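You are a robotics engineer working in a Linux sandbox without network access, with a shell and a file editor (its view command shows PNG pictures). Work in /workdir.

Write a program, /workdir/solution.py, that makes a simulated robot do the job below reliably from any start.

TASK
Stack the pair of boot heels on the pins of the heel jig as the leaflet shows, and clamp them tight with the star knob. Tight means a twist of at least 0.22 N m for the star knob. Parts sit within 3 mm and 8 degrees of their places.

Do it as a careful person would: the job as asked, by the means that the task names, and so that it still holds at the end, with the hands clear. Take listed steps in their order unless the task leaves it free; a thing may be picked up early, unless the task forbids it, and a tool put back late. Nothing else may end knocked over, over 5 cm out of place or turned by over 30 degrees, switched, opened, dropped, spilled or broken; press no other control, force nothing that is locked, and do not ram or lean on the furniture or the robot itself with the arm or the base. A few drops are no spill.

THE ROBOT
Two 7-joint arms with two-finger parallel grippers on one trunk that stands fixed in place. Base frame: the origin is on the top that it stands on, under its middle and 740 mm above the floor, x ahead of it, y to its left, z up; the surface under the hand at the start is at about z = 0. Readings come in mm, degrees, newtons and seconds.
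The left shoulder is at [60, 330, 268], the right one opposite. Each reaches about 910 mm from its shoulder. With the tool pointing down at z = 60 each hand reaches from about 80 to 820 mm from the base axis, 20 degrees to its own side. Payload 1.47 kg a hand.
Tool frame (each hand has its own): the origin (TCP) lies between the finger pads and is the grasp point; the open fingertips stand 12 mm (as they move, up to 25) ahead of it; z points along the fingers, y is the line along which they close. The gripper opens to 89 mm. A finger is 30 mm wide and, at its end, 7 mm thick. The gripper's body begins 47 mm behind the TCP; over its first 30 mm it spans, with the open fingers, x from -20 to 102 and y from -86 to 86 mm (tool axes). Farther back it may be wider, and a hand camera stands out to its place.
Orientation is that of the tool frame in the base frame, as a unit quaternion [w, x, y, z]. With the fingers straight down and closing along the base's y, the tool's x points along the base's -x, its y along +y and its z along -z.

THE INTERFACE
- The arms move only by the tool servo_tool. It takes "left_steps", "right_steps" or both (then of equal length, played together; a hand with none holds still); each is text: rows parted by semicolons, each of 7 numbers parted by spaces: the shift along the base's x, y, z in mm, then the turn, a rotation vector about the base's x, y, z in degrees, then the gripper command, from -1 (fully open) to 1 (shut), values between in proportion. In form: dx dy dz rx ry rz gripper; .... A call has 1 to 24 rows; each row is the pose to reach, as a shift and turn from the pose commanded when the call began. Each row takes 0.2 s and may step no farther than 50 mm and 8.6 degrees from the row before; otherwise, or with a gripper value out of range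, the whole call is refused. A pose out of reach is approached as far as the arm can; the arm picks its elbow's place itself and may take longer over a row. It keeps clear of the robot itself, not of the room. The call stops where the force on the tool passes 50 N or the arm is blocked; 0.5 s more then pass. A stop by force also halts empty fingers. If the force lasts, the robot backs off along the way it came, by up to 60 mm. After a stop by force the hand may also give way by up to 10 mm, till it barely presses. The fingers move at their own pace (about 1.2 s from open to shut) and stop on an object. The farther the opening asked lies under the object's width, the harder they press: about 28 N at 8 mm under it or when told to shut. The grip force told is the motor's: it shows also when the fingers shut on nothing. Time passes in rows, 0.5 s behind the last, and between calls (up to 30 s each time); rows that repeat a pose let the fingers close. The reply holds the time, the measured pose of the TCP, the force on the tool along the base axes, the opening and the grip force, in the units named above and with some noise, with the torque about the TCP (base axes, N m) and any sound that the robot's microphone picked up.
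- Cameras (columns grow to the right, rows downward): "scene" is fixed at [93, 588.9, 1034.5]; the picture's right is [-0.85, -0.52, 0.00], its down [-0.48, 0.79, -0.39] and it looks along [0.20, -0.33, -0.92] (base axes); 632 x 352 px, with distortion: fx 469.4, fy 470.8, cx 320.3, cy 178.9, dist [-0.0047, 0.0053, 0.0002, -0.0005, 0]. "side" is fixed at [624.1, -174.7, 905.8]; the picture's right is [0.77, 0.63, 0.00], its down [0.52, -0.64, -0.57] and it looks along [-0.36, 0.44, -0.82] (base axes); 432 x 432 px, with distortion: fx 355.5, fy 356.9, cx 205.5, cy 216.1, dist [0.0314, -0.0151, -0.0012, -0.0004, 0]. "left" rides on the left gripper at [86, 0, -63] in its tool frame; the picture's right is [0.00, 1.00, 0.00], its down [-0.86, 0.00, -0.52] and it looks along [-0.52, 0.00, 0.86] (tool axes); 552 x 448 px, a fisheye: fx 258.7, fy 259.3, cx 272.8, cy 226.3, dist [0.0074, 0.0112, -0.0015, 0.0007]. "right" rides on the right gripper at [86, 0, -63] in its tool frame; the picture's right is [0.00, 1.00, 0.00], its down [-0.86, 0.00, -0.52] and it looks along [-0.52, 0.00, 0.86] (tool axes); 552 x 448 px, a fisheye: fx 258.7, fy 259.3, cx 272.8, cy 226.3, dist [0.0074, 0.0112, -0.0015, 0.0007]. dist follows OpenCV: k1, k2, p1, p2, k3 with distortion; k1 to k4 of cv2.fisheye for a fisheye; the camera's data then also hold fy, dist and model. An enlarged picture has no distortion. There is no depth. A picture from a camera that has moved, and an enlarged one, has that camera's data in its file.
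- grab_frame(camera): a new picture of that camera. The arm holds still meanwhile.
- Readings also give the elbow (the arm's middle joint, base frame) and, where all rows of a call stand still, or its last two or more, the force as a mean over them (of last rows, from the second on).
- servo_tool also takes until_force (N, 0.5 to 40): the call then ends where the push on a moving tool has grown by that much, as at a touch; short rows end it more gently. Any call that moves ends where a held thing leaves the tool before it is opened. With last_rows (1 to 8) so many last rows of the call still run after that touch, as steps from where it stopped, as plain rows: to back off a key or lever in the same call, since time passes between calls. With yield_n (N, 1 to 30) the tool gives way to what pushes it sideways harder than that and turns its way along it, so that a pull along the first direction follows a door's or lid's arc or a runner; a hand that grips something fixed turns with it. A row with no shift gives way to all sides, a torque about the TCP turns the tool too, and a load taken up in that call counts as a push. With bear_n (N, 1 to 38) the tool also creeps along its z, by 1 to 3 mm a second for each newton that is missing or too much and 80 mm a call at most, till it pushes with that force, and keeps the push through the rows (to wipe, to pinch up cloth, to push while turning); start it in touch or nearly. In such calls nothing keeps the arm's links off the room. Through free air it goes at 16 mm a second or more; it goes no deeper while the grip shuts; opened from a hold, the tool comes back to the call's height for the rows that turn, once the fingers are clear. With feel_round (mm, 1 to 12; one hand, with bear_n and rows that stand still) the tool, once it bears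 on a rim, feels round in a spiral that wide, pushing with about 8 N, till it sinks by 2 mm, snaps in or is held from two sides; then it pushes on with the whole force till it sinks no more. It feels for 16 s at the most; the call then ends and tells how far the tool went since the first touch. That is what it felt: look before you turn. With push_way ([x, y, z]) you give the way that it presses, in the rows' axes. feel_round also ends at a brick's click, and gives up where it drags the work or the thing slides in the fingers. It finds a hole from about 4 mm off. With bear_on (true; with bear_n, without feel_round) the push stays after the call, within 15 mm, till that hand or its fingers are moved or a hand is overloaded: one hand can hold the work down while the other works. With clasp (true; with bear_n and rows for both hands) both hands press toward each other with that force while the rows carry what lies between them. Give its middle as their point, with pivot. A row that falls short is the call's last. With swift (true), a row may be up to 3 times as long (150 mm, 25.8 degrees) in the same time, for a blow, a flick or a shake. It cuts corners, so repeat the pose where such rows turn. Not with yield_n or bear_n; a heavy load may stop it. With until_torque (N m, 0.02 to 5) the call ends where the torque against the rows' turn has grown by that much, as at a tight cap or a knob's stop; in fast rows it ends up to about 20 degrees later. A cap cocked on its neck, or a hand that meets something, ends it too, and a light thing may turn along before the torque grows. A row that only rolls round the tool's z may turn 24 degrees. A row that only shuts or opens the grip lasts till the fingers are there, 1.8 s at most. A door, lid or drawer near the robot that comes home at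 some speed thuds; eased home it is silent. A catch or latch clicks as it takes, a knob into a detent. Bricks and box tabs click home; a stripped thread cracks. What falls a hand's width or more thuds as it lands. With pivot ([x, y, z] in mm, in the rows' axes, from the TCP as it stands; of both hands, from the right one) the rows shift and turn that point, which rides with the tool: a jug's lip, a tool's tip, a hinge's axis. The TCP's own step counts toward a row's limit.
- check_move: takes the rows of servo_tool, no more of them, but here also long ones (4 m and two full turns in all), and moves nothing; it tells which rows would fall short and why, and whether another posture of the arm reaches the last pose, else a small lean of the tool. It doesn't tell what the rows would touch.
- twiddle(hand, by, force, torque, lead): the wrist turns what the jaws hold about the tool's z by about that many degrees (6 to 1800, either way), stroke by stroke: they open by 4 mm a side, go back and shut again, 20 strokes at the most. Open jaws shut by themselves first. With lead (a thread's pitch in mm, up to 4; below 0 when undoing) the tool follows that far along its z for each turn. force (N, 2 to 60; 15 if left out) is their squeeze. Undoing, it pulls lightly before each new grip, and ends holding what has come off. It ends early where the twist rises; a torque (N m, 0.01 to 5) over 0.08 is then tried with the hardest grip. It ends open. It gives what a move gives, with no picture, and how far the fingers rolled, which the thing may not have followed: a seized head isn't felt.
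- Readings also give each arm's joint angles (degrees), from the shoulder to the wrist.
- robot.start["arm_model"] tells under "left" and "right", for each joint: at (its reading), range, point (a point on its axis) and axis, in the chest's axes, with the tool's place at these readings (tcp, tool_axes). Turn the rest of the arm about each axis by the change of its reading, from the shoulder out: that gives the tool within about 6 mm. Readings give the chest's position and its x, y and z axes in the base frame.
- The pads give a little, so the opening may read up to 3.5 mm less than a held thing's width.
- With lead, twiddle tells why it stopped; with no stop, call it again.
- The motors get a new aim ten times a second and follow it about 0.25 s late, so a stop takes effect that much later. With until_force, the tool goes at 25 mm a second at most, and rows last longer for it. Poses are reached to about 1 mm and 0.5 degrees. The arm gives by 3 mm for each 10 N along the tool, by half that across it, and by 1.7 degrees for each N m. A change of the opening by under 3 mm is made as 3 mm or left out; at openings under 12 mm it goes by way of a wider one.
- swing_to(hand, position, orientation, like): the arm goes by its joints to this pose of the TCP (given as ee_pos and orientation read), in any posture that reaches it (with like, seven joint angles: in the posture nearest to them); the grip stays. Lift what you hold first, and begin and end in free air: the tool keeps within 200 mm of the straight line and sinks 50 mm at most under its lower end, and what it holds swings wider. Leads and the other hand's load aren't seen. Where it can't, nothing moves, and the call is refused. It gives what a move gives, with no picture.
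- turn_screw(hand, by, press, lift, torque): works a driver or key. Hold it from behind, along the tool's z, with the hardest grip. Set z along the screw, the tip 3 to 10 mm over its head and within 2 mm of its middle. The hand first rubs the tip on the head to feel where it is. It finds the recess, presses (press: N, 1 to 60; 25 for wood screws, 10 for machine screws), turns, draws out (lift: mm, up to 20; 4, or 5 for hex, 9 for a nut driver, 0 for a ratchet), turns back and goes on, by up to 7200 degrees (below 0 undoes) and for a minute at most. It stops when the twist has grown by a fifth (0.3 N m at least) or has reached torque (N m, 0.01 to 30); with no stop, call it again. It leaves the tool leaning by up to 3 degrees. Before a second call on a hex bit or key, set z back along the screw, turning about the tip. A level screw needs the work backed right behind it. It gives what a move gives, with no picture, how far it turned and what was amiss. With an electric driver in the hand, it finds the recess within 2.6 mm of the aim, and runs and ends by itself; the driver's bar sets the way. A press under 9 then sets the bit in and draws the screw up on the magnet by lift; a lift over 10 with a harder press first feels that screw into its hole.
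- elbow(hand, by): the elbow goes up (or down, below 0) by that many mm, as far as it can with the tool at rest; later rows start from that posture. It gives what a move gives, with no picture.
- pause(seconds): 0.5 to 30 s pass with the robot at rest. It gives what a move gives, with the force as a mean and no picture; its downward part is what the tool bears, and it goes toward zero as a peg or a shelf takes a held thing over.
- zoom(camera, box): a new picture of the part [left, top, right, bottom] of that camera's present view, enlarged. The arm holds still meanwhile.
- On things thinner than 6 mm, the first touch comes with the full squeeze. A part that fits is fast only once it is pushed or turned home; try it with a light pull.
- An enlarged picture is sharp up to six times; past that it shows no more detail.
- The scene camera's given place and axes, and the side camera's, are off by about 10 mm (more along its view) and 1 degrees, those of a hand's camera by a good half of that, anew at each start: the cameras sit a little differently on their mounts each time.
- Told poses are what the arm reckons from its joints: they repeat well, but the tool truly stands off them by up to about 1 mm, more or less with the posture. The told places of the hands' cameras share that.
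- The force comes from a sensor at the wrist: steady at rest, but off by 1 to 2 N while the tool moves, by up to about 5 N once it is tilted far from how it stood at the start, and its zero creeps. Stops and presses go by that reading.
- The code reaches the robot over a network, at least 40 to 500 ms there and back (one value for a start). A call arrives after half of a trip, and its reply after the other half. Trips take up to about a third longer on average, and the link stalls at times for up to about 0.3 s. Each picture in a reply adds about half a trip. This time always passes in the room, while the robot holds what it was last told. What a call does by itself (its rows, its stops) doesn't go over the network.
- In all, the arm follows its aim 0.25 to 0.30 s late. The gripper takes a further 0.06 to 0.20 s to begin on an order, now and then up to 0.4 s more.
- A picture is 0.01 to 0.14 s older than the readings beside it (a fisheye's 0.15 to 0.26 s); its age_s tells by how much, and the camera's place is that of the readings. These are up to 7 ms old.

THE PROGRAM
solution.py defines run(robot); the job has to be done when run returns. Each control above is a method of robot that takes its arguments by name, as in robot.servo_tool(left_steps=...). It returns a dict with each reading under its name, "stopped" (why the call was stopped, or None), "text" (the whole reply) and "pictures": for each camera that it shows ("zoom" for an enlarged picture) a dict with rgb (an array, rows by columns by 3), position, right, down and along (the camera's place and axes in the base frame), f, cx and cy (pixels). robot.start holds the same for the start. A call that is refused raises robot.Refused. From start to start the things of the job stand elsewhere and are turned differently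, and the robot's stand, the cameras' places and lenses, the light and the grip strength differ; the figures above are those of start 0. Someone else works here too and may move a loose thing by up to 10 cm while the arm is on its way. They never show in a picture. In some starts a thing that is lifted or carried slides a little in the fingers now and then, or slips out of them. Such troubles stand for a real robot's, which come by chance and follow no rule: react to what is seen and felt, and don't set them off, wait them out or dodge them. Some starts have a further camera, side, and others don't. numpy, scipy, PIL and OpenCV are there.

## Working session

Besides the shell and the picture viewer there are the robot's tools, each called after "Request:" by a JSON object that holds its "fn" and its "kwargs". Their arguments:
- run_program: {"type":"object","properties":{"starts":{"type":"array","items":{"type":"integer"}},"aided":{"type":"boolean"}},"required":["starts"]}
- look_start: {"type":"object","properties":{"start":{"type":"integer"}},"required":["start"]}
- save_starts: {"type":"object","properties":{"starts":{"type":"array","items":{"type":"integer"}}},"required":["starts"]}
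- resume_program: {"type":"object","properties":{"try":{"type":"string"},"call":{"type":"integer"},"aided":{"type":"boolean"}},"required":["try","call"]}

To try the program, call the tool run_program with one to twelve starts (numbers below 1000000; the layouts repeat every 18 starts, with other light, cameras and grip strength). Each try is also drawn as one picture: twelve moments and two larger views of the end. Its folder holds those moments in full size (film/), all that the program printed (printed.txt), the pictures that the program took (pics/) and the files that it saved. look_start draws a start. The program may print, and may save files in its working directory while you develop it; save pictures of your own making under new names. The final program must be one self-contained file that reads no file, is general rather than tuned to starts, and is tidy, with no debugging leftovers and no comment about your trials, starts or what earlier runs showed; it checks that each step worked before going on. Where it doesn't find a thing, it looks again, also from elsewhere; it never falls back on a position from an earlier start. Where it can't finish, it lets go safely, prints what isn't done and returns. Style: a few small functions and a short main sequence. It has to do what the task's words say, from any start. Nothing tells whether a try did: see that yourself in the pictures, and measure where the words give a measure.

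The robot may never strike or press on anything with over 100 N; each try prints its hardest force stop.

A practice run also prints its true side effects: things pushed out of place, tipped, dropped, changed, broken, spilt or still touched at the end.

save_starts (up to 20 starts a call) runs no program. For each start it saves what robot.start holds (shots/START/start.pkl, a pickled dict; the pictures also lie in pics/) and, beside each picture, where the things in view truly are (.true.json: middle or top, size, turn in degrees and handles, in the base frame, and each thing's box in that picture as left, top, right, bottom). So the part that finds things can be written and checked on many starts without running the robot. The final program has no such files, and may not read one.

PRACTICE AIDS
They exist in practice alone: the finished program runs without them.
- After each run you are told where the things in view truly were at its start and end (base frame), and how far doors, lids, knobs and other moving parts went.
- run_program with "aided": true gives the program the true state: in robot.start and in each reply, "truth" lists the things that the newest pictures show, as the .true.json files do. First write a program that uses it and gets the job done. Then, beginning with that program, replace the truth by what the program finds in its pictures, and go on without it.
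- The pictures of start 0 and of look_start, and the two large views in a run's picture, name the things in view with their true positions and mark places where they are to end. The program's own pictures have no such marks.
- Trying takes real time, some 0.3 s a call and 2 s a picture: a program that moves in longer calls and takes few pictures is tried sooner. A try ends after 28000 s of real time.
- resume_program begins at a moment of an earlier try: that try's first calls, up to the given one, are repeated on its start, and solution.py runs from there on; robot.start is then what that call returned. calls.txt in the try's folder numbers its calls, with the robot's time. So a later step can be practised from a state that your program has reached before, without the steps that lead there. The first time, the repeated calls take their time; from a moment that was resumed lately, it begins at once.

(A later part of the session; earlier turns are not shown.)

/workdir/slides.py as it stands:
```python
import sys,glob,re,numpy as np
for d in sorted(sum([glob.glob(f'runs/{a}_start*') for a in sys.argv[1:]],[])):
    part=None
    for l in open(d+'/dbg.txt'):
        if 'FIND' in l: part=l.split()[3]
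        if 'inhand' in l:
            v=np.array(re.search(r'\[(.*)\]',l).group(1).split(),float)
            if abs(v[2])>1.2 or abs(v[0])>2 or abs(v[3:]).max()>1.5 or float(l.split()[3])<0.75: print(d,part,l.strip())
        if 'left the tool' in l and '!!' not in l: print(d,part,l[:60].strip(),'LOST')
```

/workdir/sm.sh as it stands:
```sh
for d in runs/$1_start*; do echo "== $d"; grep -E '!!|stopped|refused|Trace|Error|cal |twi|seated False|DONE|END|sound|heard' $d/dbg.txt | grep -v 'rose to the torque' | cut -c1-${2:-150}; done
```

Request:
{"fn": "run_program", "kwargs": {"starts": [2,9,11,12,13,14,15,16,17,10,1,0]}}

```text
start 2: the program ran to its end; ended at 605 s after 357 calls; force stops 0; side effects: none; picture: runs/023_start2/film.png
truly, at the start (base frame, mm): rubber top piece middle [263.0, 203.0, 25.0], turned -102.0 degrees; rubber top piece middle [260.0, -331.0, 25.0], turned -82.0 degrees; dark leather lift middle [157.0, 127.0, 24.0], turned -96.0 degrees; dark leather lift middle [252.0, -239.0, 24.0], turned -85.0 degrees; pale leather lift middle [171.0, 218.0, 24.0], turned -99.0 degrees; pale leather lift middle [351.0, -322.0, 24.0], turned -85.0 degrees; fibre seat lift middle [248.0, 113.0, 24.0], turned -99.0 degrees; fibre seat lift middle [343.0, -231.0, 24.0], turned -88.0 degrees; press plate middle [381.0, 13.0, 18.0], turned -68.0 degrees; brass spacer middle [116.0, -107.0, 5.0], turned -159.0 degrees; star knob middle [136.0, -26.0, 14.0], turned -125.0 degrees; heel leaflet middle [574.0, -60.0, 133.0], turned -88.0 degrees; wooden block middle [381.0, 13.0, 7.0], turned -68.0 degrees; lift board middle [301.0, -281.0, 11.0], turned -85.0 degrees; lift board middle [209.0, 165.0, 11.0], turned -99.0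 degrees
truly, at the end (base frame, mm): rubber top piece middle [269.0, -17.0, 16.0], turned -90.0 degrees; rubber top piece middle [269.0, -103.0, 15.0], turned -90.0 degrees; dark leather lift middle [269.0, -17.0, 22.0], turned -90.0 degrees; dark leather lift middle [269.0, -103.0, 22.0], turned -90.0 degrees; pale leather lift middle [268.0, -17.0, 28.0], turned -90.0 degrees; pale leather lift middle [269.0, -103.0, 28.0], turned -90.0 degrees; fibre seat lift middle [268.0, -17.0, 34.0], turned -90.0 degrees; fibre seat lift middle [268.0, -103.0, 34.0], turned -90.0 degrees; press plate middle [268.0, -59.0, 41.0], turned -90.0 degrees; brass spacer middle [268.0, -60.0, 50.0], turned -175.0 degrees; star knob middle [268.0, -60.0, 68.0], turned 170.0 degrees
Both heels are stacked and clamped tight.

start 9: the program ran to its end; ended at 776 s after 501 calls; force stops 0; side effects: none; picture: runs/023_start9/film.png
truly, at the start (base frame, mm): rubber top piece middle [411.0, 314.0, 25.0], turned -93.0 degrees; rubber top piece middle [232.0, -262.0, 25.0], turned -98.0 degrees; dark leather lift middle [319.0, 223.0, 24.0], turned -87.0 degrees; dark leather lift middle [250.0, -171.0, 24.0], turned -101.0 degrees; pale leather lift middle [319.0, 314.0, 24.0], turned -90.0 degrees; pale leather lift middle [322.0, -279.0, 24.0], turned -101.0 degrees; fibre seat lift middle [410.0, 222.0, 24.0], turned -90.0 degrees; fibre seat lift middle [339.0, -189.0, 24.0], turned -104.0 degrees; press plate middle [416.0, 82.0, 18.0], turned -85.0 degrees; brass spacer middle [90.0, 181.0, 5.0], turned 82.0 degrees; star knob middle [455.0, -52.0, 14.0], turned 68.0 degrees; lift board middle [364.0, 268.0, 11.0], turned -90.0 degrees; wooden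 block middle [416.0, 82.0, 7.0], turned -85.0 degrees; heel leaflet middle [612.0, -63.0, 133.0], turned -93.0 degrees; lift board middle [285.0, -225.0, 11.0], turned -101.0 degrees
truly, at the end (base frame, mm): rubber top piece middle [319.0, 33.0, 16.0], turned -90.0 degrees; rubber top piece middle [319.0, -53.0, 15.0], turned -90.0 degrees; dark leather lift middle [319.0, 33.0, 22.0], turned -90.0 degrees; dark leather lift middle [319.0, -53.0, 22.0], turned -88.0 degrees; pale leather lift middle [318.0, 33.0, 28.0], turned -90.0 degrees; pale leather lift middle [318.0, -53.0, 28.0], turned -91.0 degrees; fibre seat lift middle [318.0, 33.0, 34.0], turned -89.0 degrees; fibre seat lift middle [318.0, -53.0, 34.0], turned -90.0 degrees; press plate middle [319.0, -10.0, 41.0], turned -90.0 degrees; brass spacer middle [318.0, -10.0, 50.0], turned -83.0 degrees; star knob middle [318.0, -10.0, 68.0], turned -139.0 degrees
Looking again: something is in the way beside the rubber top piece.
Both heels are stacked and clamped tight.

start 11: the program ran to its end; ended at 782 s after 605 calls; force stops 0; side effects: none; picture: runs/023_start11/film.png
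truly, at the start (base frame, mm): rubber top piece middle [460.0, 394.0, 25.0], turned -99.0 degrees; rubber top piece middle [163.0, -102.0, 25.0], turned -116.0 degrees; dark leather lift middle [359.0, 311.0, 24.0], turned -93.0 degrees; dark leather lift middle [208.0, -22.0, 24.0], turned -119.0 degrees; pale leather lift middle [368.0, 403.0, 24.0], turned -96.0 degrees; pale leather lift middle [243.0, -147.0, 24.0], turned -119.0 degrees; fibre seat lift middle [450.0, 302.0, 24.0], turned -96.0 degrees; fibre seat lift middle [288.0, -67.0, 24.0], turned -122.0 degrees; press plate middle [437.0, 154.0, 18.0], turned -96.0 degrees; brass spacer middle [126.0, 201.0, 5.0], turned -66.0 degrees; star knob middle [466.0, -26.0, 14.0], turned -96.0 degrees; wooden block middle [437.0, 154.0, 7.0], turned -96.0 degrees; heel leaflet middle [632.0, 90.0, 133.0], turned -90.0 degrees; lift board middle [409.0, 353.0, 11.0], turned -96.0 degrees; lift board middle [225.0, -84.0, 11.0], turned -119.0 degrees
truly, at the end (base frame, mm): rubber top piece middle [319.0, 133.0, 15.0], turned -90.0 degrees; rubber top piece middle [319.0, 47.0, 16.0], turned -90.0 degrees; dark leather lift middle [319.0, 133.0, 22.0], turned -90.0 degrees; dark leather lift middle [318.0, 48.0, 22.0], turned -90.0 degrees; pale leather lift middle [318.0, 133.0, 28.0], turned -90.0 degrees; pale leather lift middle [318.0, 47.0, 28.0], turned -90.0 degrees; fibre seat lift middle [318.0, 133.0, 34.0], turned -90.0 degrees; fibre seat lift middle [318.0, 47.0, 34.0], turned -90.0 degrees; press plate middle [319.0, 91.0, 41.0], turned -90.0 degrees; brass spacer middle [314.0, 78.0, 58.0], turned -27.0 degrees; star knob middle [466.0, -26.0, 14.0], turned -96.0 degrees
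Looking again: the brass spacer is not where it was seen.
Looking again: the brass spacer is not where it was seen.
Looking again: the brass spacer is not where it was seen.
Looking again: the brass spacer is not where it was seen.
Stopped: the brass spacer was not found. Still to do: put on the brass spacer, put on the star knob, tighten the star knob.

start 12: the program ran to its end; ended at 680 s after 372 calls; force stops 0; side effects: none; picture: runs/023_start12/film.png
truly, at the start (base frame, mm): rubber top piece middle [367.0, 276.0, 25.0], turned -90.0 degrees; rubber top piece middle [258.0, -274.0, 25.0], turned -92.0 degrees; dark leather lift middle [280.0, 179.0, 24.0], turned -84.0 degrees; dark leather lift middle [265.0, -182.0, 24.0], turned -95.0 degrees; pale leather lift middle [275.0, 270.0, 24.0], turned -87.0 degrees; pale leather lift middle [349.0, -281.0, 24.0], turned -95.0 degrees; fibre seat lift middle [372.0, 184.0, 24.0], turned -87.0 degrees; fibre seat lift middle [357.0, -190.0, 24.0], turned -98.0 degrees; press plate middle [421.0, 26.0, 18.0], turned -86.0 degrees; brass spacer middle [535.0, -247.0, 5.0], turned -167.0 degrees; star knob middle [475.0, -322.0, 14.0], turned -144.0 degrees; heel leaflet middle [596.0, 37.0, 133.0], turned -93.0 degrees; wooden block middle [421.0, 26.0, 7.0], turned -86.0 degrees; lift board middle [323.0, 227.0, 11.0], turned -87.0 degrees; lift board middle [307.0, -232.0, 11.0], turned -95.0 degrees; die spring middle [421.0, -402.0, 31.0], turned 90.0 degrees
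truly, at the end (base frame, mm): rubber top piece middle [319.0, 33.0, 16.0], turned -90.0 degrees; rubber top piece middle [319.0, -53.0, 15.0], turned -90.0 degrees; dark leather lift middle [319.0, 33.0, 22.0], turned -90.0 degrees; dark leather lift middle [319.0, -53.0, 22.0], turned -90.0 degrees; pale leather lift middle [318.0, 33.0, 28.0], turned -91.0 degrees; pale leather lift middle [318.0, -53.0, 28.0], turned -90.0 degrees; fibre seat lift middle [318.0, 33.0, 34.0], turned -90.0 degrees; fibre seat lift middle [318.0, -53.0, 34.0], turned -91.0 degrees; press plate middle [317.0, -10.0, 41.0], turned -90.0 degrees; brass spacer middle [318.0, -9.0, 50.0], turned 45.0 degrees; star knob middle [318.0, -10.0, 68.0], turned 49.0 degrees
Both heels are stacked and clamped tight.

start 13: the program ran to its end; ended at 670 s after 397 calls; force stops 0; side effects: none; picture: runs/023_start13/film.png
truly, at the start (base frame, mm): rubber top piece middle [313.0, 333.0, 25.0], turned -91.0 degrees; rubber top piece middle [220.0, -257.0, 25.0], turned -84.0 degrees; dark leather lift middle [224.0, 238.0, 24.0], turned -85.0 degrees; dark leather lift middle [215.0, -166.0, 24.0], turned -87.0 degrees; pale leather lift middle [221.0, 330.0, 24.0], turned -88.0 degrees; pale leather lift middle [312.0, -253.0, 24.0], turned -87.0 degrees; fibre seat lift middle [316.0, 241.0, 24.0], turned -88.0 degrees; fibre seat lift middle [307.0, -161.0, 24.0], turned -90.0 degrees; press plate middle [373.0, 78.0, 18.0], turned -95.0 degrees; brass spacer middle [194.0, -64.0, 5.0], turned 50.0 degrees; star knob middle [384.0, -48.0, 14.0], turned -56.0 degrees; lift board middle [268.0, 286.0, 11.0], turned -88.0 degrees; heel leaflet middle [575.0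, 8.0, 133.0], turned -87.0 degrees; lift board middle [263.0, -209.0, 11.0], turned -87.0 degrees
truly, at the end (base frame, mm): rubber top piece middle [269.0, 83.0, 16.0], turned -90.0 degrees; rubber top piece middle [269.0, -3.0, 15.0], turned -90.0 degrees; dark leather lift middle [269.0, 83.0, 22.0], turned -90.0 degrees; dark leather lift middle [269.0, -3.0, 22.0], turned -90.0 degrees; pale leather lift middle [268.0, 83.0, 28.0], turned -90.0 degrees; pale leather lift middle [269.0, -3.0, 28.0], turned -90.0 degrees; fibre seat lift middle [268.0, 83.0, 34.0], turned -90.0 degrees; fibre seat lift middle [268.0, -3.0, 34.0], turned -90.0 degrees; press plate middle [269.0, 39.0, 41.0], turned -90.0 degrees; brass spacer middle [269.0, 39.0, 50.0], turned 97.0 degrees; star knob middle [268.0, 40.0, 68.0], turned 149.0 degrees
Both heels are stacked and clamped tight.

start 14: the program ran to its end; ended at 652 s after 375 calls; force stops 0; side effects: none; picture: runs/023_start14/film.png
truly, at the start (base frame, mm): rubber top piece middle [207.0, 210.0, 25.0], turned -79.0 degrees; rubber top piece middle [249.0, -340.0, 25.0], turned -88.0 degrees; dark leather lift middle [140.0, 98.0, 24.0], turned -73.0 degrees; dark leather lift middle [251.0, -248.0, 24.0], turned -91.0 degrees; pale leather lift middle [118.0, 187.0, 24.0], turned -76.0 degrees; pale leather lift middle [340.0, -342.0, 24.0], turned -91.0 degrees; fibre seat lift middle [229.0, 120.0, 24.0], turned -76.0 degrees; fibre seat lift middle [342.0, -250.0, 24.0], turned -94.0 degrees; press plate middle [367.0, -29.0, 18.0], turned -89.0 degrees; brass spacer middle [92.0, -52.0, 5.0], turned -138.0 degrees; star knob middle [369.0, -148.0, 14.0], turned 14.0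 degrees; heel leaflet middle [579.0, -90.0, 133.0], turned -88.0 degrees; wooden block middle [367.0, -29.0, 7.0], turned -89.0 degrees; lift board middle [295.0, -295.0, 11.0], turned -91.0 degrees; lift board middle [173.0, 154.0, 11.0], turned -76.0 degrees; die spring middle [371.0, -452.0, 31.0], turned 90.0 degrees
truly, at the end (base frame, mm): rubber top piece middle [269.0, -17.0, 16.0], turned -90.0 degrees; rubber top piece middle [268.0, -103.0, 15.0], turned -90.0 degrees; dark leather lift middle [269.0, -17.0, 22.0], turned -90.0 degrees; dark leather lift middle [269.0, -103.0, 22.0], turned -90.0 degrees; pale leather lift middle [268.0, -17.0, 28.0], turned -90.0 degrees; pale leather lift middle [268.0, -104.0, 28.0], turned -90.0 degrees; fibre seat lift middle [268.0, -17.0, 34.0], turned -90.0 degrees; fibre seat lift middle [268.0, -103.0, 34.0], turned -90.0 degrees; press plate middle [268.0, -60.0, 41.0], turned -90.0 degrees; brass spacer middle [268.0, -59.0, 50.0], turned 177.0 degrees; star knob middle [268.0, -60.0, 68.0], turned -8.0 degrees
Both heels are stacked and clamped tight.

start 15: the program ran to its end; ended at 599 s after 368 calls; force stops 0; side effects: none; picture: runs/023_start15/film.png
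truly, at the start (base frame, mm): rubber top piece middle [324.0, 294.0, 25.0], turned -104.0 degrees; rubber top piece middle [291.0, -278.0, 25.0], turned -94.0 degrees; dark leather lift middle [216.0, 221.0, 24.0], turned -98.0 degrees; dark leather lift middle [303.0, -187.0, 24.0], turned -97.0 degrees; pale leather lift middle [234.0, 311.0, 24.0], turned -101.0 degrees; pale leather lift middle [382.0, -290.0, 24.0], turned -97.0 degrees; fibre seat lift middle [306.0, 204.0, 24.0], turned -101.0 degrees; fibre seat lift middle [394.0, -199.0, 24.0], turned -100.0 degrees; press plate middle [446.0, -38.0, 18.0], turned -110.0 degrees; brass spacer middle [420.0, 191.0, 5.0], turned 64.0 degrees; star knob middle [209.0, 46.0, 14.0], turned -140.0 degrees; heel leaflet middle [618.0, 15.0, 133.0], turned -87.0 degrees; lift board middle [270.0, 258.0, 11.0], turned -101.0 degrees
truly, at the end (base frame, mm): rubber top piece middle [319.0, 33.0, 15.0], turned -89.0 degrees; rubber top piece middle [319.0, -53.0, 16.0], turned -90.0 degrees; dark leather lift middle [319.0, 33.0, 22.0], turned -89.0 degrees; dark leather lift middle [319.0, -53.0, 22.0], turned -90.0 degrees; pale leather lift middle [318.0, 33.0, 28.0], turned -89.0 degrees; pale leather lift middle [319.0, -53.0, 28.0], turned -90.0 degrees; fibre seat lift middle [318.0, 33.0, 34.0], turned -90.0 degrees; fibre seat lift middle [318.0, -53.0, 34.0], turned -90.0 degrees; press plate middle [319.0, -9.0, 41.0], turned -90.0 degrees; brass spacer middle [318.0, -10.0, 50.0], turned 72.0 degrees; star knob middle [318.0, -10.0, 69.0], turned -71.0 degrees
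Both heels are stacked and clamped tight.

start 16: the program ran to its end; ended at 665 s after 396 calls; force stops 0; side effects: none; picture: runs/023_start16/film.png
truly, at the start (base frame, mm): rubber top piece middle [313.0, 256.0, 25.0], turned -122.0 degrees; rubber top piece middle [249.0, -305.0, 25.0], turned -77.0 degrees; dark leather lift middle [188.0, 220.0, 24.0], turned -116.0 degrees; dark leather lift middle [233.0, -214.0, 24.0], turned -80.0 degrees; pale leather lift middle [232.0, 300.0, 24.0], turned -119.0 degrees; pale leather lift middle [339.0, -289.0, 24.0], turned -80.0 degrees; fibre seat lift middle [269.0, 176.0, 24.0], turned -119.0 degrees; fibre seat lift middle [323.0, -198.0, 24.0], turned -83.0 degrees; press plate middle [442.0, 108.0, 18.0], turned -96.0 degrees; brass spacer middle [242.0, -103.0, 5.0], turned 71.0 degrees; star knob middle [438.0, -132.0, 14.0], turned 14.0 degrees; heel leaflet middle [618.0, -29.0, 133.0], turned -93.0 degrees; wooden block middle [442.0, 108.0, 7.0], turned -96.0 degrees; lift board middle [250.0, 238.0, 11.0], turned -119.0 degrees; lift board middle [286.0, -251.0, 11.0], turned -80.0 degrees
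truly, at the end (base frame, mm): rubber top piece middle [319.0, 33.0, 16.0], turned -90.0 degrees; rubber top piece middle [319.0, -53.0, 15.0], turned -90.0 degrees; dark leather lift middle [319.0, 33.0, 22.0], turned -90.0 degrees; dark leather lift middle [319.0, -53.0, 22.0], turned -90.0 degrees; pale leather lift middle [318.0, 33.0, 28.0], turned -90.0 degrees; pale leather lift middle [318.0, -53.0, 28.0], turned -90.0 degrees; fibre seat lift middle [318.0, 32.0, 34.0], turned -90.0 degrees; fibre seat lift middle [318.0, -53.0, 34.0], turned -90.0 degrees; press plate middle [318.0, -10.0, 41.0], turned -90.0 degrees; brass spacer middle [319.0, -10.0, 50.0], turned 128.0 degrees; star knob middle [318.0, -10.0, 68.0], turned -164.0 degrees
Looking again: the right arm stopped: stopped in row 4 (right hand): the held thing left the tool; the commanded pose is now the measured one.
Both heels are stacked and clamped tight.

start 17: the program ran to its end; ended at 678 s after 415 calls; force stops 0; side effects: none; picture: runs/023_start17/film.png
truly, at the start (base frame, mm): rubber top piece middle [290.0, 264.0, 25.0], turned -82.0 degrees; rubber top piece middle [262.0, -305.0, 25.0], turned -78.0 degrees; dark leather lift middle [217.0, 156.0, 24.0], turned -76.0 degrees; dark leather lift middle [248.0, -214.0, 24.0], turned -81.0 degrees; pale leather lift middle [199.0, 246.0, 24.0], turned -79.0 degrees; pale leather lift middle [353.0, -291.0, 24.0], turned -81.0 degrees; fibre seat lift middle [306.0, 173.0, 24.0], turned -79.0 degrees; fibre seat lift middle [339.0, -200.0, 24.0], turned -84.0 degrees; press plate middle [438.0, 4.0, 18.0], turned -110.0 degrees; brass spacer middle [140.0, -84.0, 5.0], turned 8.0 degrees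; star knob middle [465.0, -134.0, 14.0], turned 45.0 degrees; heel leaflet middle [626.0, -29.0, 133.0], turned -91.0 degrees; wooden block middle [438.0, 4.0, 7.0], turned -110.0 degrees; lift board middle [252.0, 210.0, 11.0], turned -79.0 degrees; lift board middle [300.0, -252.0, 11.0], turned -81.0 degrees
truly, at the end (base frame, mm): rubber top piece middle [319.0, 33.0, 16.0], turned -90.0 degrees; rubber top piece middle [319.0, -53.0, 15.0], turned -89.0 degrees; dark leather lift middle [319.0, 33.0, 22.0], turned -90.0 degrees; dark leather lift middle [319.0, -53.0, 22.0], turned -90.0 degrees; pale leather lift middle [319.0, 33.0, 28.0], turned -90.0 degrees; pale leather lift middle [318.0, -53.0, 28.0], turned -90.0 degrees; fibre seat lift middle [318.0, 33.0, 34.0], turned -90.0 degrees; fibre seat lift middle [318.0, -53.0, 34.0], turned -90.0 degrees; press plate middle [318.0, -10.0, 41.0], turned -90.0 degrees; brass spacer middle [319.0, -10.0, 50.0], turned -11.0 degrees; star knob middle [318.0, -10.0, 68.0], turned -141.0 degrees
Looking again: the right arm stopped: stopped in row 4 (right hand): the held thing left the tool; the commanded pose is now the measured one.
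Both heels are stacked and clamped tight.

start 10: the program ran to its end; ended at 627 s after 410 calls; force stops 0; side effects: none; picture: runs/023_start10/film.png
truly, at the start (base frame, mm): rubber top piece middle [312.0, 330.0, 25.0], turned -68.0 degrees; rubber top piece middle [350.0, -296.0, 25.0], turned -74.0 degrees; dark leather lift middle [268.0, 208.0, 24.0], turned -62.0 degrees; dark leather lift middle [329.0, -206.0, 24.0], turned -77.0 degrees; pale leather lift middle [229.0, 291.0, 24.0], turned -65.0 degrees; pale leather lift middle [439.0, -275.0, 24.0], turned -77.0 degrees; fibre seat lift middle [351.0, 247.0, 24.0], turned -65.0 degrees; fibre seat lift middle [418.0, -185.0, 24.0], turned -80.0 degrees; press plate middle [436.0, 33.0, 18.0], turned -92.0 degrees; brass spacer middle [496.0, -56.0, 5.0], turned 159.0 degrees; star knob middle [91.0, -201.0, 14.0], turned -58.0 degrees; heel leaflet middle [626.0, -20.0, 133.0], turned -90.0 degrees; wooden block middle [436.0, 33.0, 7.0], turned -92.0 degrees; lift board middle [290.0, 269.0, 11.0], turned -65.0 degrees; lift board middle [383.0, -241.0, 11.0], turned -77.0 degrees
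truly, at the end (base frame, mm): rubber top piece middle [319.0, 33.0, 16.0], turned -90.0 degrees; rubber top piece middle [319.0, -53.0, 15.0], turned -90.0 degrees; dark leather lift middle [319.0, 33.0, 22.0], turned -90.0 degrees; dark leather lift middle [319.0, -53.0, 22.0], turned -90.0 degrees; pale leather lift middle [318.0, 33.0, 28.0], turned -90.0 degrees; pale leather lift middle [319.0, -53.0, 28.0], turned -90.0 degrees; fibre seat lift middle [318.0, 33.0, 34.0], turned -90.0 degrees; fibre seat lift middle [318.0, -53.0, 34.0], turned -90.0 degrees; press plate middle [317.0, -11.0, 41.0], turned -90.0 degrees; brass spacer middle [318.0, -11.0, 50.0], turned 39.0 degrees; star knob middle [318.0, -10.0, 68.0], turned -128.0 degrees
Both heels are stacked and clamped tight.

start 1: the program ran to its end; ended at 712 s after 385 calls; force stops 0; side effects: none; picture: runs/023_start1/film.png
truly, at the start (base frame, mm): rubber top piece middle [272.0, 580.0, 25.0], turned -105.0 degrees; rubber top piece middle [251.0, 19.0, 25.0], turned -79.0 degrees; dark leather lift middle [162.0, 509.0, 24.0], turned -99.0 degrees; dark leather lift middle [238.0, 110.0, 24.0], turned -82.0 degrees; pale leather lift middle [181.0, 599.0, 24.0], turned -102.0 degrees; pale leather lift middle [342.0, 32.0, 24.0], turned -82.0 degrees; fibre seat lift middle [252.0, 490.0, 24.0], turned -102.0 degrees; fibre seat lift middle [328.0, 123.0, 24.0], turned -85.0 degrees; press plate middle [394.0, 430.0, 18.0], turned -69.0 degrees; brass spacer middle [224.0, 394.0, 5.0], turned 86.0 degrees; star knob middle [547.0, 51.0, 14.0], turned 177.0 degrees; die spring middle [421.0, -102.0, 31.0], turned 90.0 degrees; hook punch middle [315.0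, -102.0, 31.0], turned 90.0 degrees; lift board middle [289.0, 71.0, 11.0], turned -82.0 degrees; nylon collar middle [365.0, -102.0, 14.0], turned 90.0 degrees; eyelet punch middle [315.0, -146.0, 31.0], turned 90.0 degrees
truly, at the end (base frame, mm): rubber top piece middle [319.0, 333.0, 16.0], turned -90.0 degrees; rubber top piece middle [319.0, 247.0, 15.0], turned -91.0 degrees; dark leather lift middle [319.0, 333.0, 22.0], turned -89.0 degrees; dark leather lift middle [319.0, 247.0, 22.0], turned -91.0 degrees; pale leather lift middle [318.0, 333.0, 28.0], turned -90.0 degrees; pale leather lift middle [319.0, 247.0, 28.0], turned -90.0 degrees; fibre seat lift middle [318.0, 333.0, 34.0], turned -90.0 degrees; fibre seat lift middle [318.0, 247.0, 34.0], turned -90.0 degrees; press plate middle [319.0, 289.0, 41.0], turned -90.0 degrees; brass spacer middle [318.0, 290.0, 50.0], turned 160.0 degrees; star knob middle [318.0, 290.0, 68.0], turned -5.0 degrees
Both heels are stacked and clamped tight.

start 0: the program ran to its end; ended at 655 s after 390 calls; force stops 0; side effects: none; picture: runs/023_start0/film.png
truly, at the start (base frame, mm): rubber top piece middle [264.0, 489.0, 25.0], turned -75.0 degrees; rubber top piece middle [166.0, -65.0, 25.0], turned -96.0 degrees; dark leather lift middle [206.0, 372.0, 24.0], turned -69.0 degrees; dark leather lift middle [181.0, 26.0, 24.0], turned -99.0 degrees; pale leather lift middle [176.0, 460.0, 24.0], turned -72.0 degrees; pale leather lift middle [257.0, -80.0, 24.0], turned -99.0 degrees; fibre seat lift middle [292.0, 401.0, 24.0], turned -72.0 degrees; fibre seat lift middle [271.0, 11.0, 24.0], turned -102.0 degrees; press plate middle [428.0, 125.0, 18.0], turned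 -120.0 degrees; brass spacer middle [487.0, -88.0, 5.0], turned 70.0 degrees; star knob middle [423.0, 280.0, 14.0], turned -68.0 degrees; wooden block middle [428.0, 125.0, 7.0], turned -120.0 degrees; lift board middle [218.0, -27.0, 11.0], turned -99.0 degrees; heel leaflet middle [621.0, 245.0, 133.0], turned -91.0 degrees; die spring middle [421.0, -202.0, 31.0], turned 90.0 degrees; hook punch middle [315.0, -202.0, 31.0], turned 90.0 degrees
truly, at the end (base frame, mm): rubber top piece middle [319.0, 233.0, 16.0], turned -90.0 degrees; rubber top piece middle [319.0, 147.0, 15.0], turned -90.0 degrees; dark leather lift middle [319.0, 233.0, 22.0], turned -90.0 degrees; dark leather lift middle [318.0, 147.0, 22.0], turned -90.0 degrees; pale leather lift middle [318.0, 233.0, 28.0], turned -90.0 degrees; pale leather lift middle [318.0, 147.0, 28.0], turned -90.0 degrees; fibre seat lift middle [318.0, 233.0, 34.0], turned -90.0 degrees; fibre seat lift middle [318.0, 147.0, 34.0], turned -90.0 degrees; press plate middle [318.0, 190.0, 41.0], turned -90.0 degrees; brass spacer middle [318.0, 190.0, 50.0], turned -48.0 degrees; star knob middle [318.0, 190.0, 68.0], turned 163.0 degrees
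Both heels are stacked and clamped tight.
```

```bash
cd /workdir; sh sm.sh 023 140 | grep -vE 'twiddle|force on the tool|it sank'; python slides.py 023
```

```text
== runs/023_start0
 26    42 cal right [ 1.4   1.8  -4.87  0.1  -0.4   0.07] [318.18 189.12] -0.04
 69    96 cal left [ 6.87 -0.82  6.9   0.15 -0.23 -0.65] [318.18 189.81] 0.56
386   648   twist 0.64
386   648 DONE
390   655 END max left elbow 461.0
== runs/023_start1
 26    45 cal right [-4.46  4.39 10.24 -0.23 -0.12 -0.41] [317.45 291.04] 0.16
 69   107 cal left [-3.04 -7.24  7.48  0.72  0.32  0.08] [318.87 289.69] 0.33
381   704   twist 0.45
381   704 DONE
385   712 END max left elbow 380.1
== runs/023_start10
 26    41 cal right [ 1.1   2.93  5.32  0.02  0.69 -0.17] [319.23  -9.68] -0.04
 72    98 cal left [ 0.15 -1.26  0.3  -0.06  0.21 -0.48] [318.22 -10.79] 0.17
406   620   twist 0.47
406   620 DONE
410   626 END max left elbow 333.0
== runs/023_start11
 26    40 cal right [-0.02 -4.74  5.24  0.14  0.24  0.11] [317.54  90.08] 0.39
 70    94 cal left [ 0.25 10.5  -8.92 -0.5  -0.34 -0.25] [318.99  90.48] 0.55
386   427   seated False 0.42 [ 0.4  -0.05  0.38  0.19  0.02 -0.29]
419   480   !! examine the brass spacer is not where it was seen
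419   480   !! fetch the brass spacer is not where it was seen
424   486   seated False 0.36 [-0.18  0.93 -0.52 -0.52  0.44 -1.05]
457   541   !! examine the brass spacer is not where it was seen
457   541   !! fetch the brass spacer is not where it was seen
462   549   seated False 0.39 [-0.53  1.54 -0.51 -1.03  0.22  0.25]
495   602   !! examine the brass spacer is not where it was seen
495   602   !! fetch the brass spacer is not where it was seen
500   609   seated False 0.32 [ 0.27  0.1   1.12  0.14  0.18 -0.  ]
533   662   !! examine the brass spacer is not where it was seen
533   662   !! fetch the brass spacer is not where it was seen
538   670   seated False 0.40 [ 0.16  0.92  0.28 -0.37 -0.1  -0.18]
602   775   !! find the brass spacer was not found
602   775   !! fetch the brass spacer was not found
605   782 END max left elbow 382.0
== runs/023_start12
 26    47 cal right [ -1.25  -1.39 -14.42   0.31  -0.32  -0.19] [318.78 -11.13] 0.05
368   672   twist 0.58
368   672 DONE
372   680 END max left elbow 420.0
== runs/023_start13
 26    43 cal right [ 3.9  -0.5  -6.09 -0.56  0.14 -0.42] [268.76  39.72] 0.02
 73   103 cal left [-0.84  4.28 -9.3   0.28 -0.6  -0.16] [267.94  39.68] 0.31
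393   664   twist 0.51
393   664 DONE
397   670 END max left elbow 386.0
== runs/023_start14
 26    46 cal right [ 3.56 -2.53  0.3   0.5   0.13 -0.47] [267.62 -59.2 ] -0.07
370   643   twist 0.44
370   643 DONE
375   652 END max left elbow 362.9
== runs/023_start15
 26    42 cal right [-0.79 -4.52  5.57  0.17  0.26 -0.44] [317.6   -9.05] -0.09
364   592   twist 0.74
364   592 DONE
368   599 END max left elbow 308.0
== runs/023_start16
 26    41 cal right [ 0.31  5.57  1.44 -0.58 -0.3   0.35] [318.91  -8.48] -0.12
299   356     stopped: stopped in row 4 (right hand): the held thing left the tool; the commanded pose is now the measured one
299   356   !! thread_on the right arm stopped: stopped in row 4 (right hand): the held thing left the tool; the commanded pose is now the m
304   362   seated False 0.36 [-1.02  0.1  -1.36 -0.04 -0.67  0.37]
384   633   twist 0.19
392   658   twist 0.71
392   658 DONE
396   665 END max left elbow 306.8
== runs/023_start17
 26    43 cal right [-4.2  -1.28  4.16  0.16 -0.21  0.19] [318.68  -9.07] -0.04
279   326     stopped: stopped in row 4 (right hand): the held thing left the tool; the commanded pose is now the measured one
279   326   !! thread_on the right arm stopped: stopped in row 4 (right hand): the held thing left the tool; the commanded pose is now the m
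285   333   seated False 0.25 [-1.17 -0.28  1.78 -0.12 -0.84  0.15]
403   648   twist 0.27
411   671   twist 0.69
411   671 DONE
415   678 END max left elbow 305.0
== runs/023_start2
 26    45 cal right [ 0.93  0.24  7.85  0.19 -0.47  0.37] [269.13 -59.89] -0.06
353   598   twist 0.48
353   598 DONE
357   605 END max left elbow 307.1
== runs/023_start9
 26    43 cal right [ 1.02  5.47  0.5   0.56  0.48 -0.46] [317.73  -8.46] 0.08
 70   100 cal left [ 0.26  6.89 -2.44 -0.06  0.26  0.11] [318.4  -10.33] 0.63
100   136   seated False 0.64 [ 2.13  0.42  2.88 -1.09 -1.89 -0.  ]
122   169   !! grasp something is in the way beside the rubber top piece
122   169   !! fetch something is in the way beside the rubber top piece
489   746   twist 0.19999999999999998
497   770   twist 0.72
497   770 DONE
501   776 END max left elbow 331.0
runs/023_start1 star 357   505   inhand 0.83 [-2.06  0.05  0.77  0.38  1.03  0.26] w 40.0
runs/023_start11 brass 377   416   inhand 0.89 [  7.11  -3.91   9.76 -17.75 -10.41   0.01] w 23.6
runs/023_start16 rubber 44    63   inhand 0.97 [-5.36  1.25 -1.25  0.47 -2.43  0.02] w 49.9
runs/023_start16 dark 101   128   inhand 0.96 [-0.46  1.41 -0.36  0.03 -2.28  0.12] w 53.0
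runs/023_start16 pale 160   195   inhand 0.96 [-0.05  1.88 -0.57  0.06 -3.07  0.05] w 53.8
runs/023_start16 brass 299   356     stopped: stopped in row 4 (right hand): the he LOST
runs/023_start16 star 361   435   inhand 0.91 [-0.19 -0.42 -3.63 -0.56 -0.66 -0.  ] w 40.6
runs/023_start17 press 279   326     stopped: stopped in row 4 (right hand): the he LOST
```

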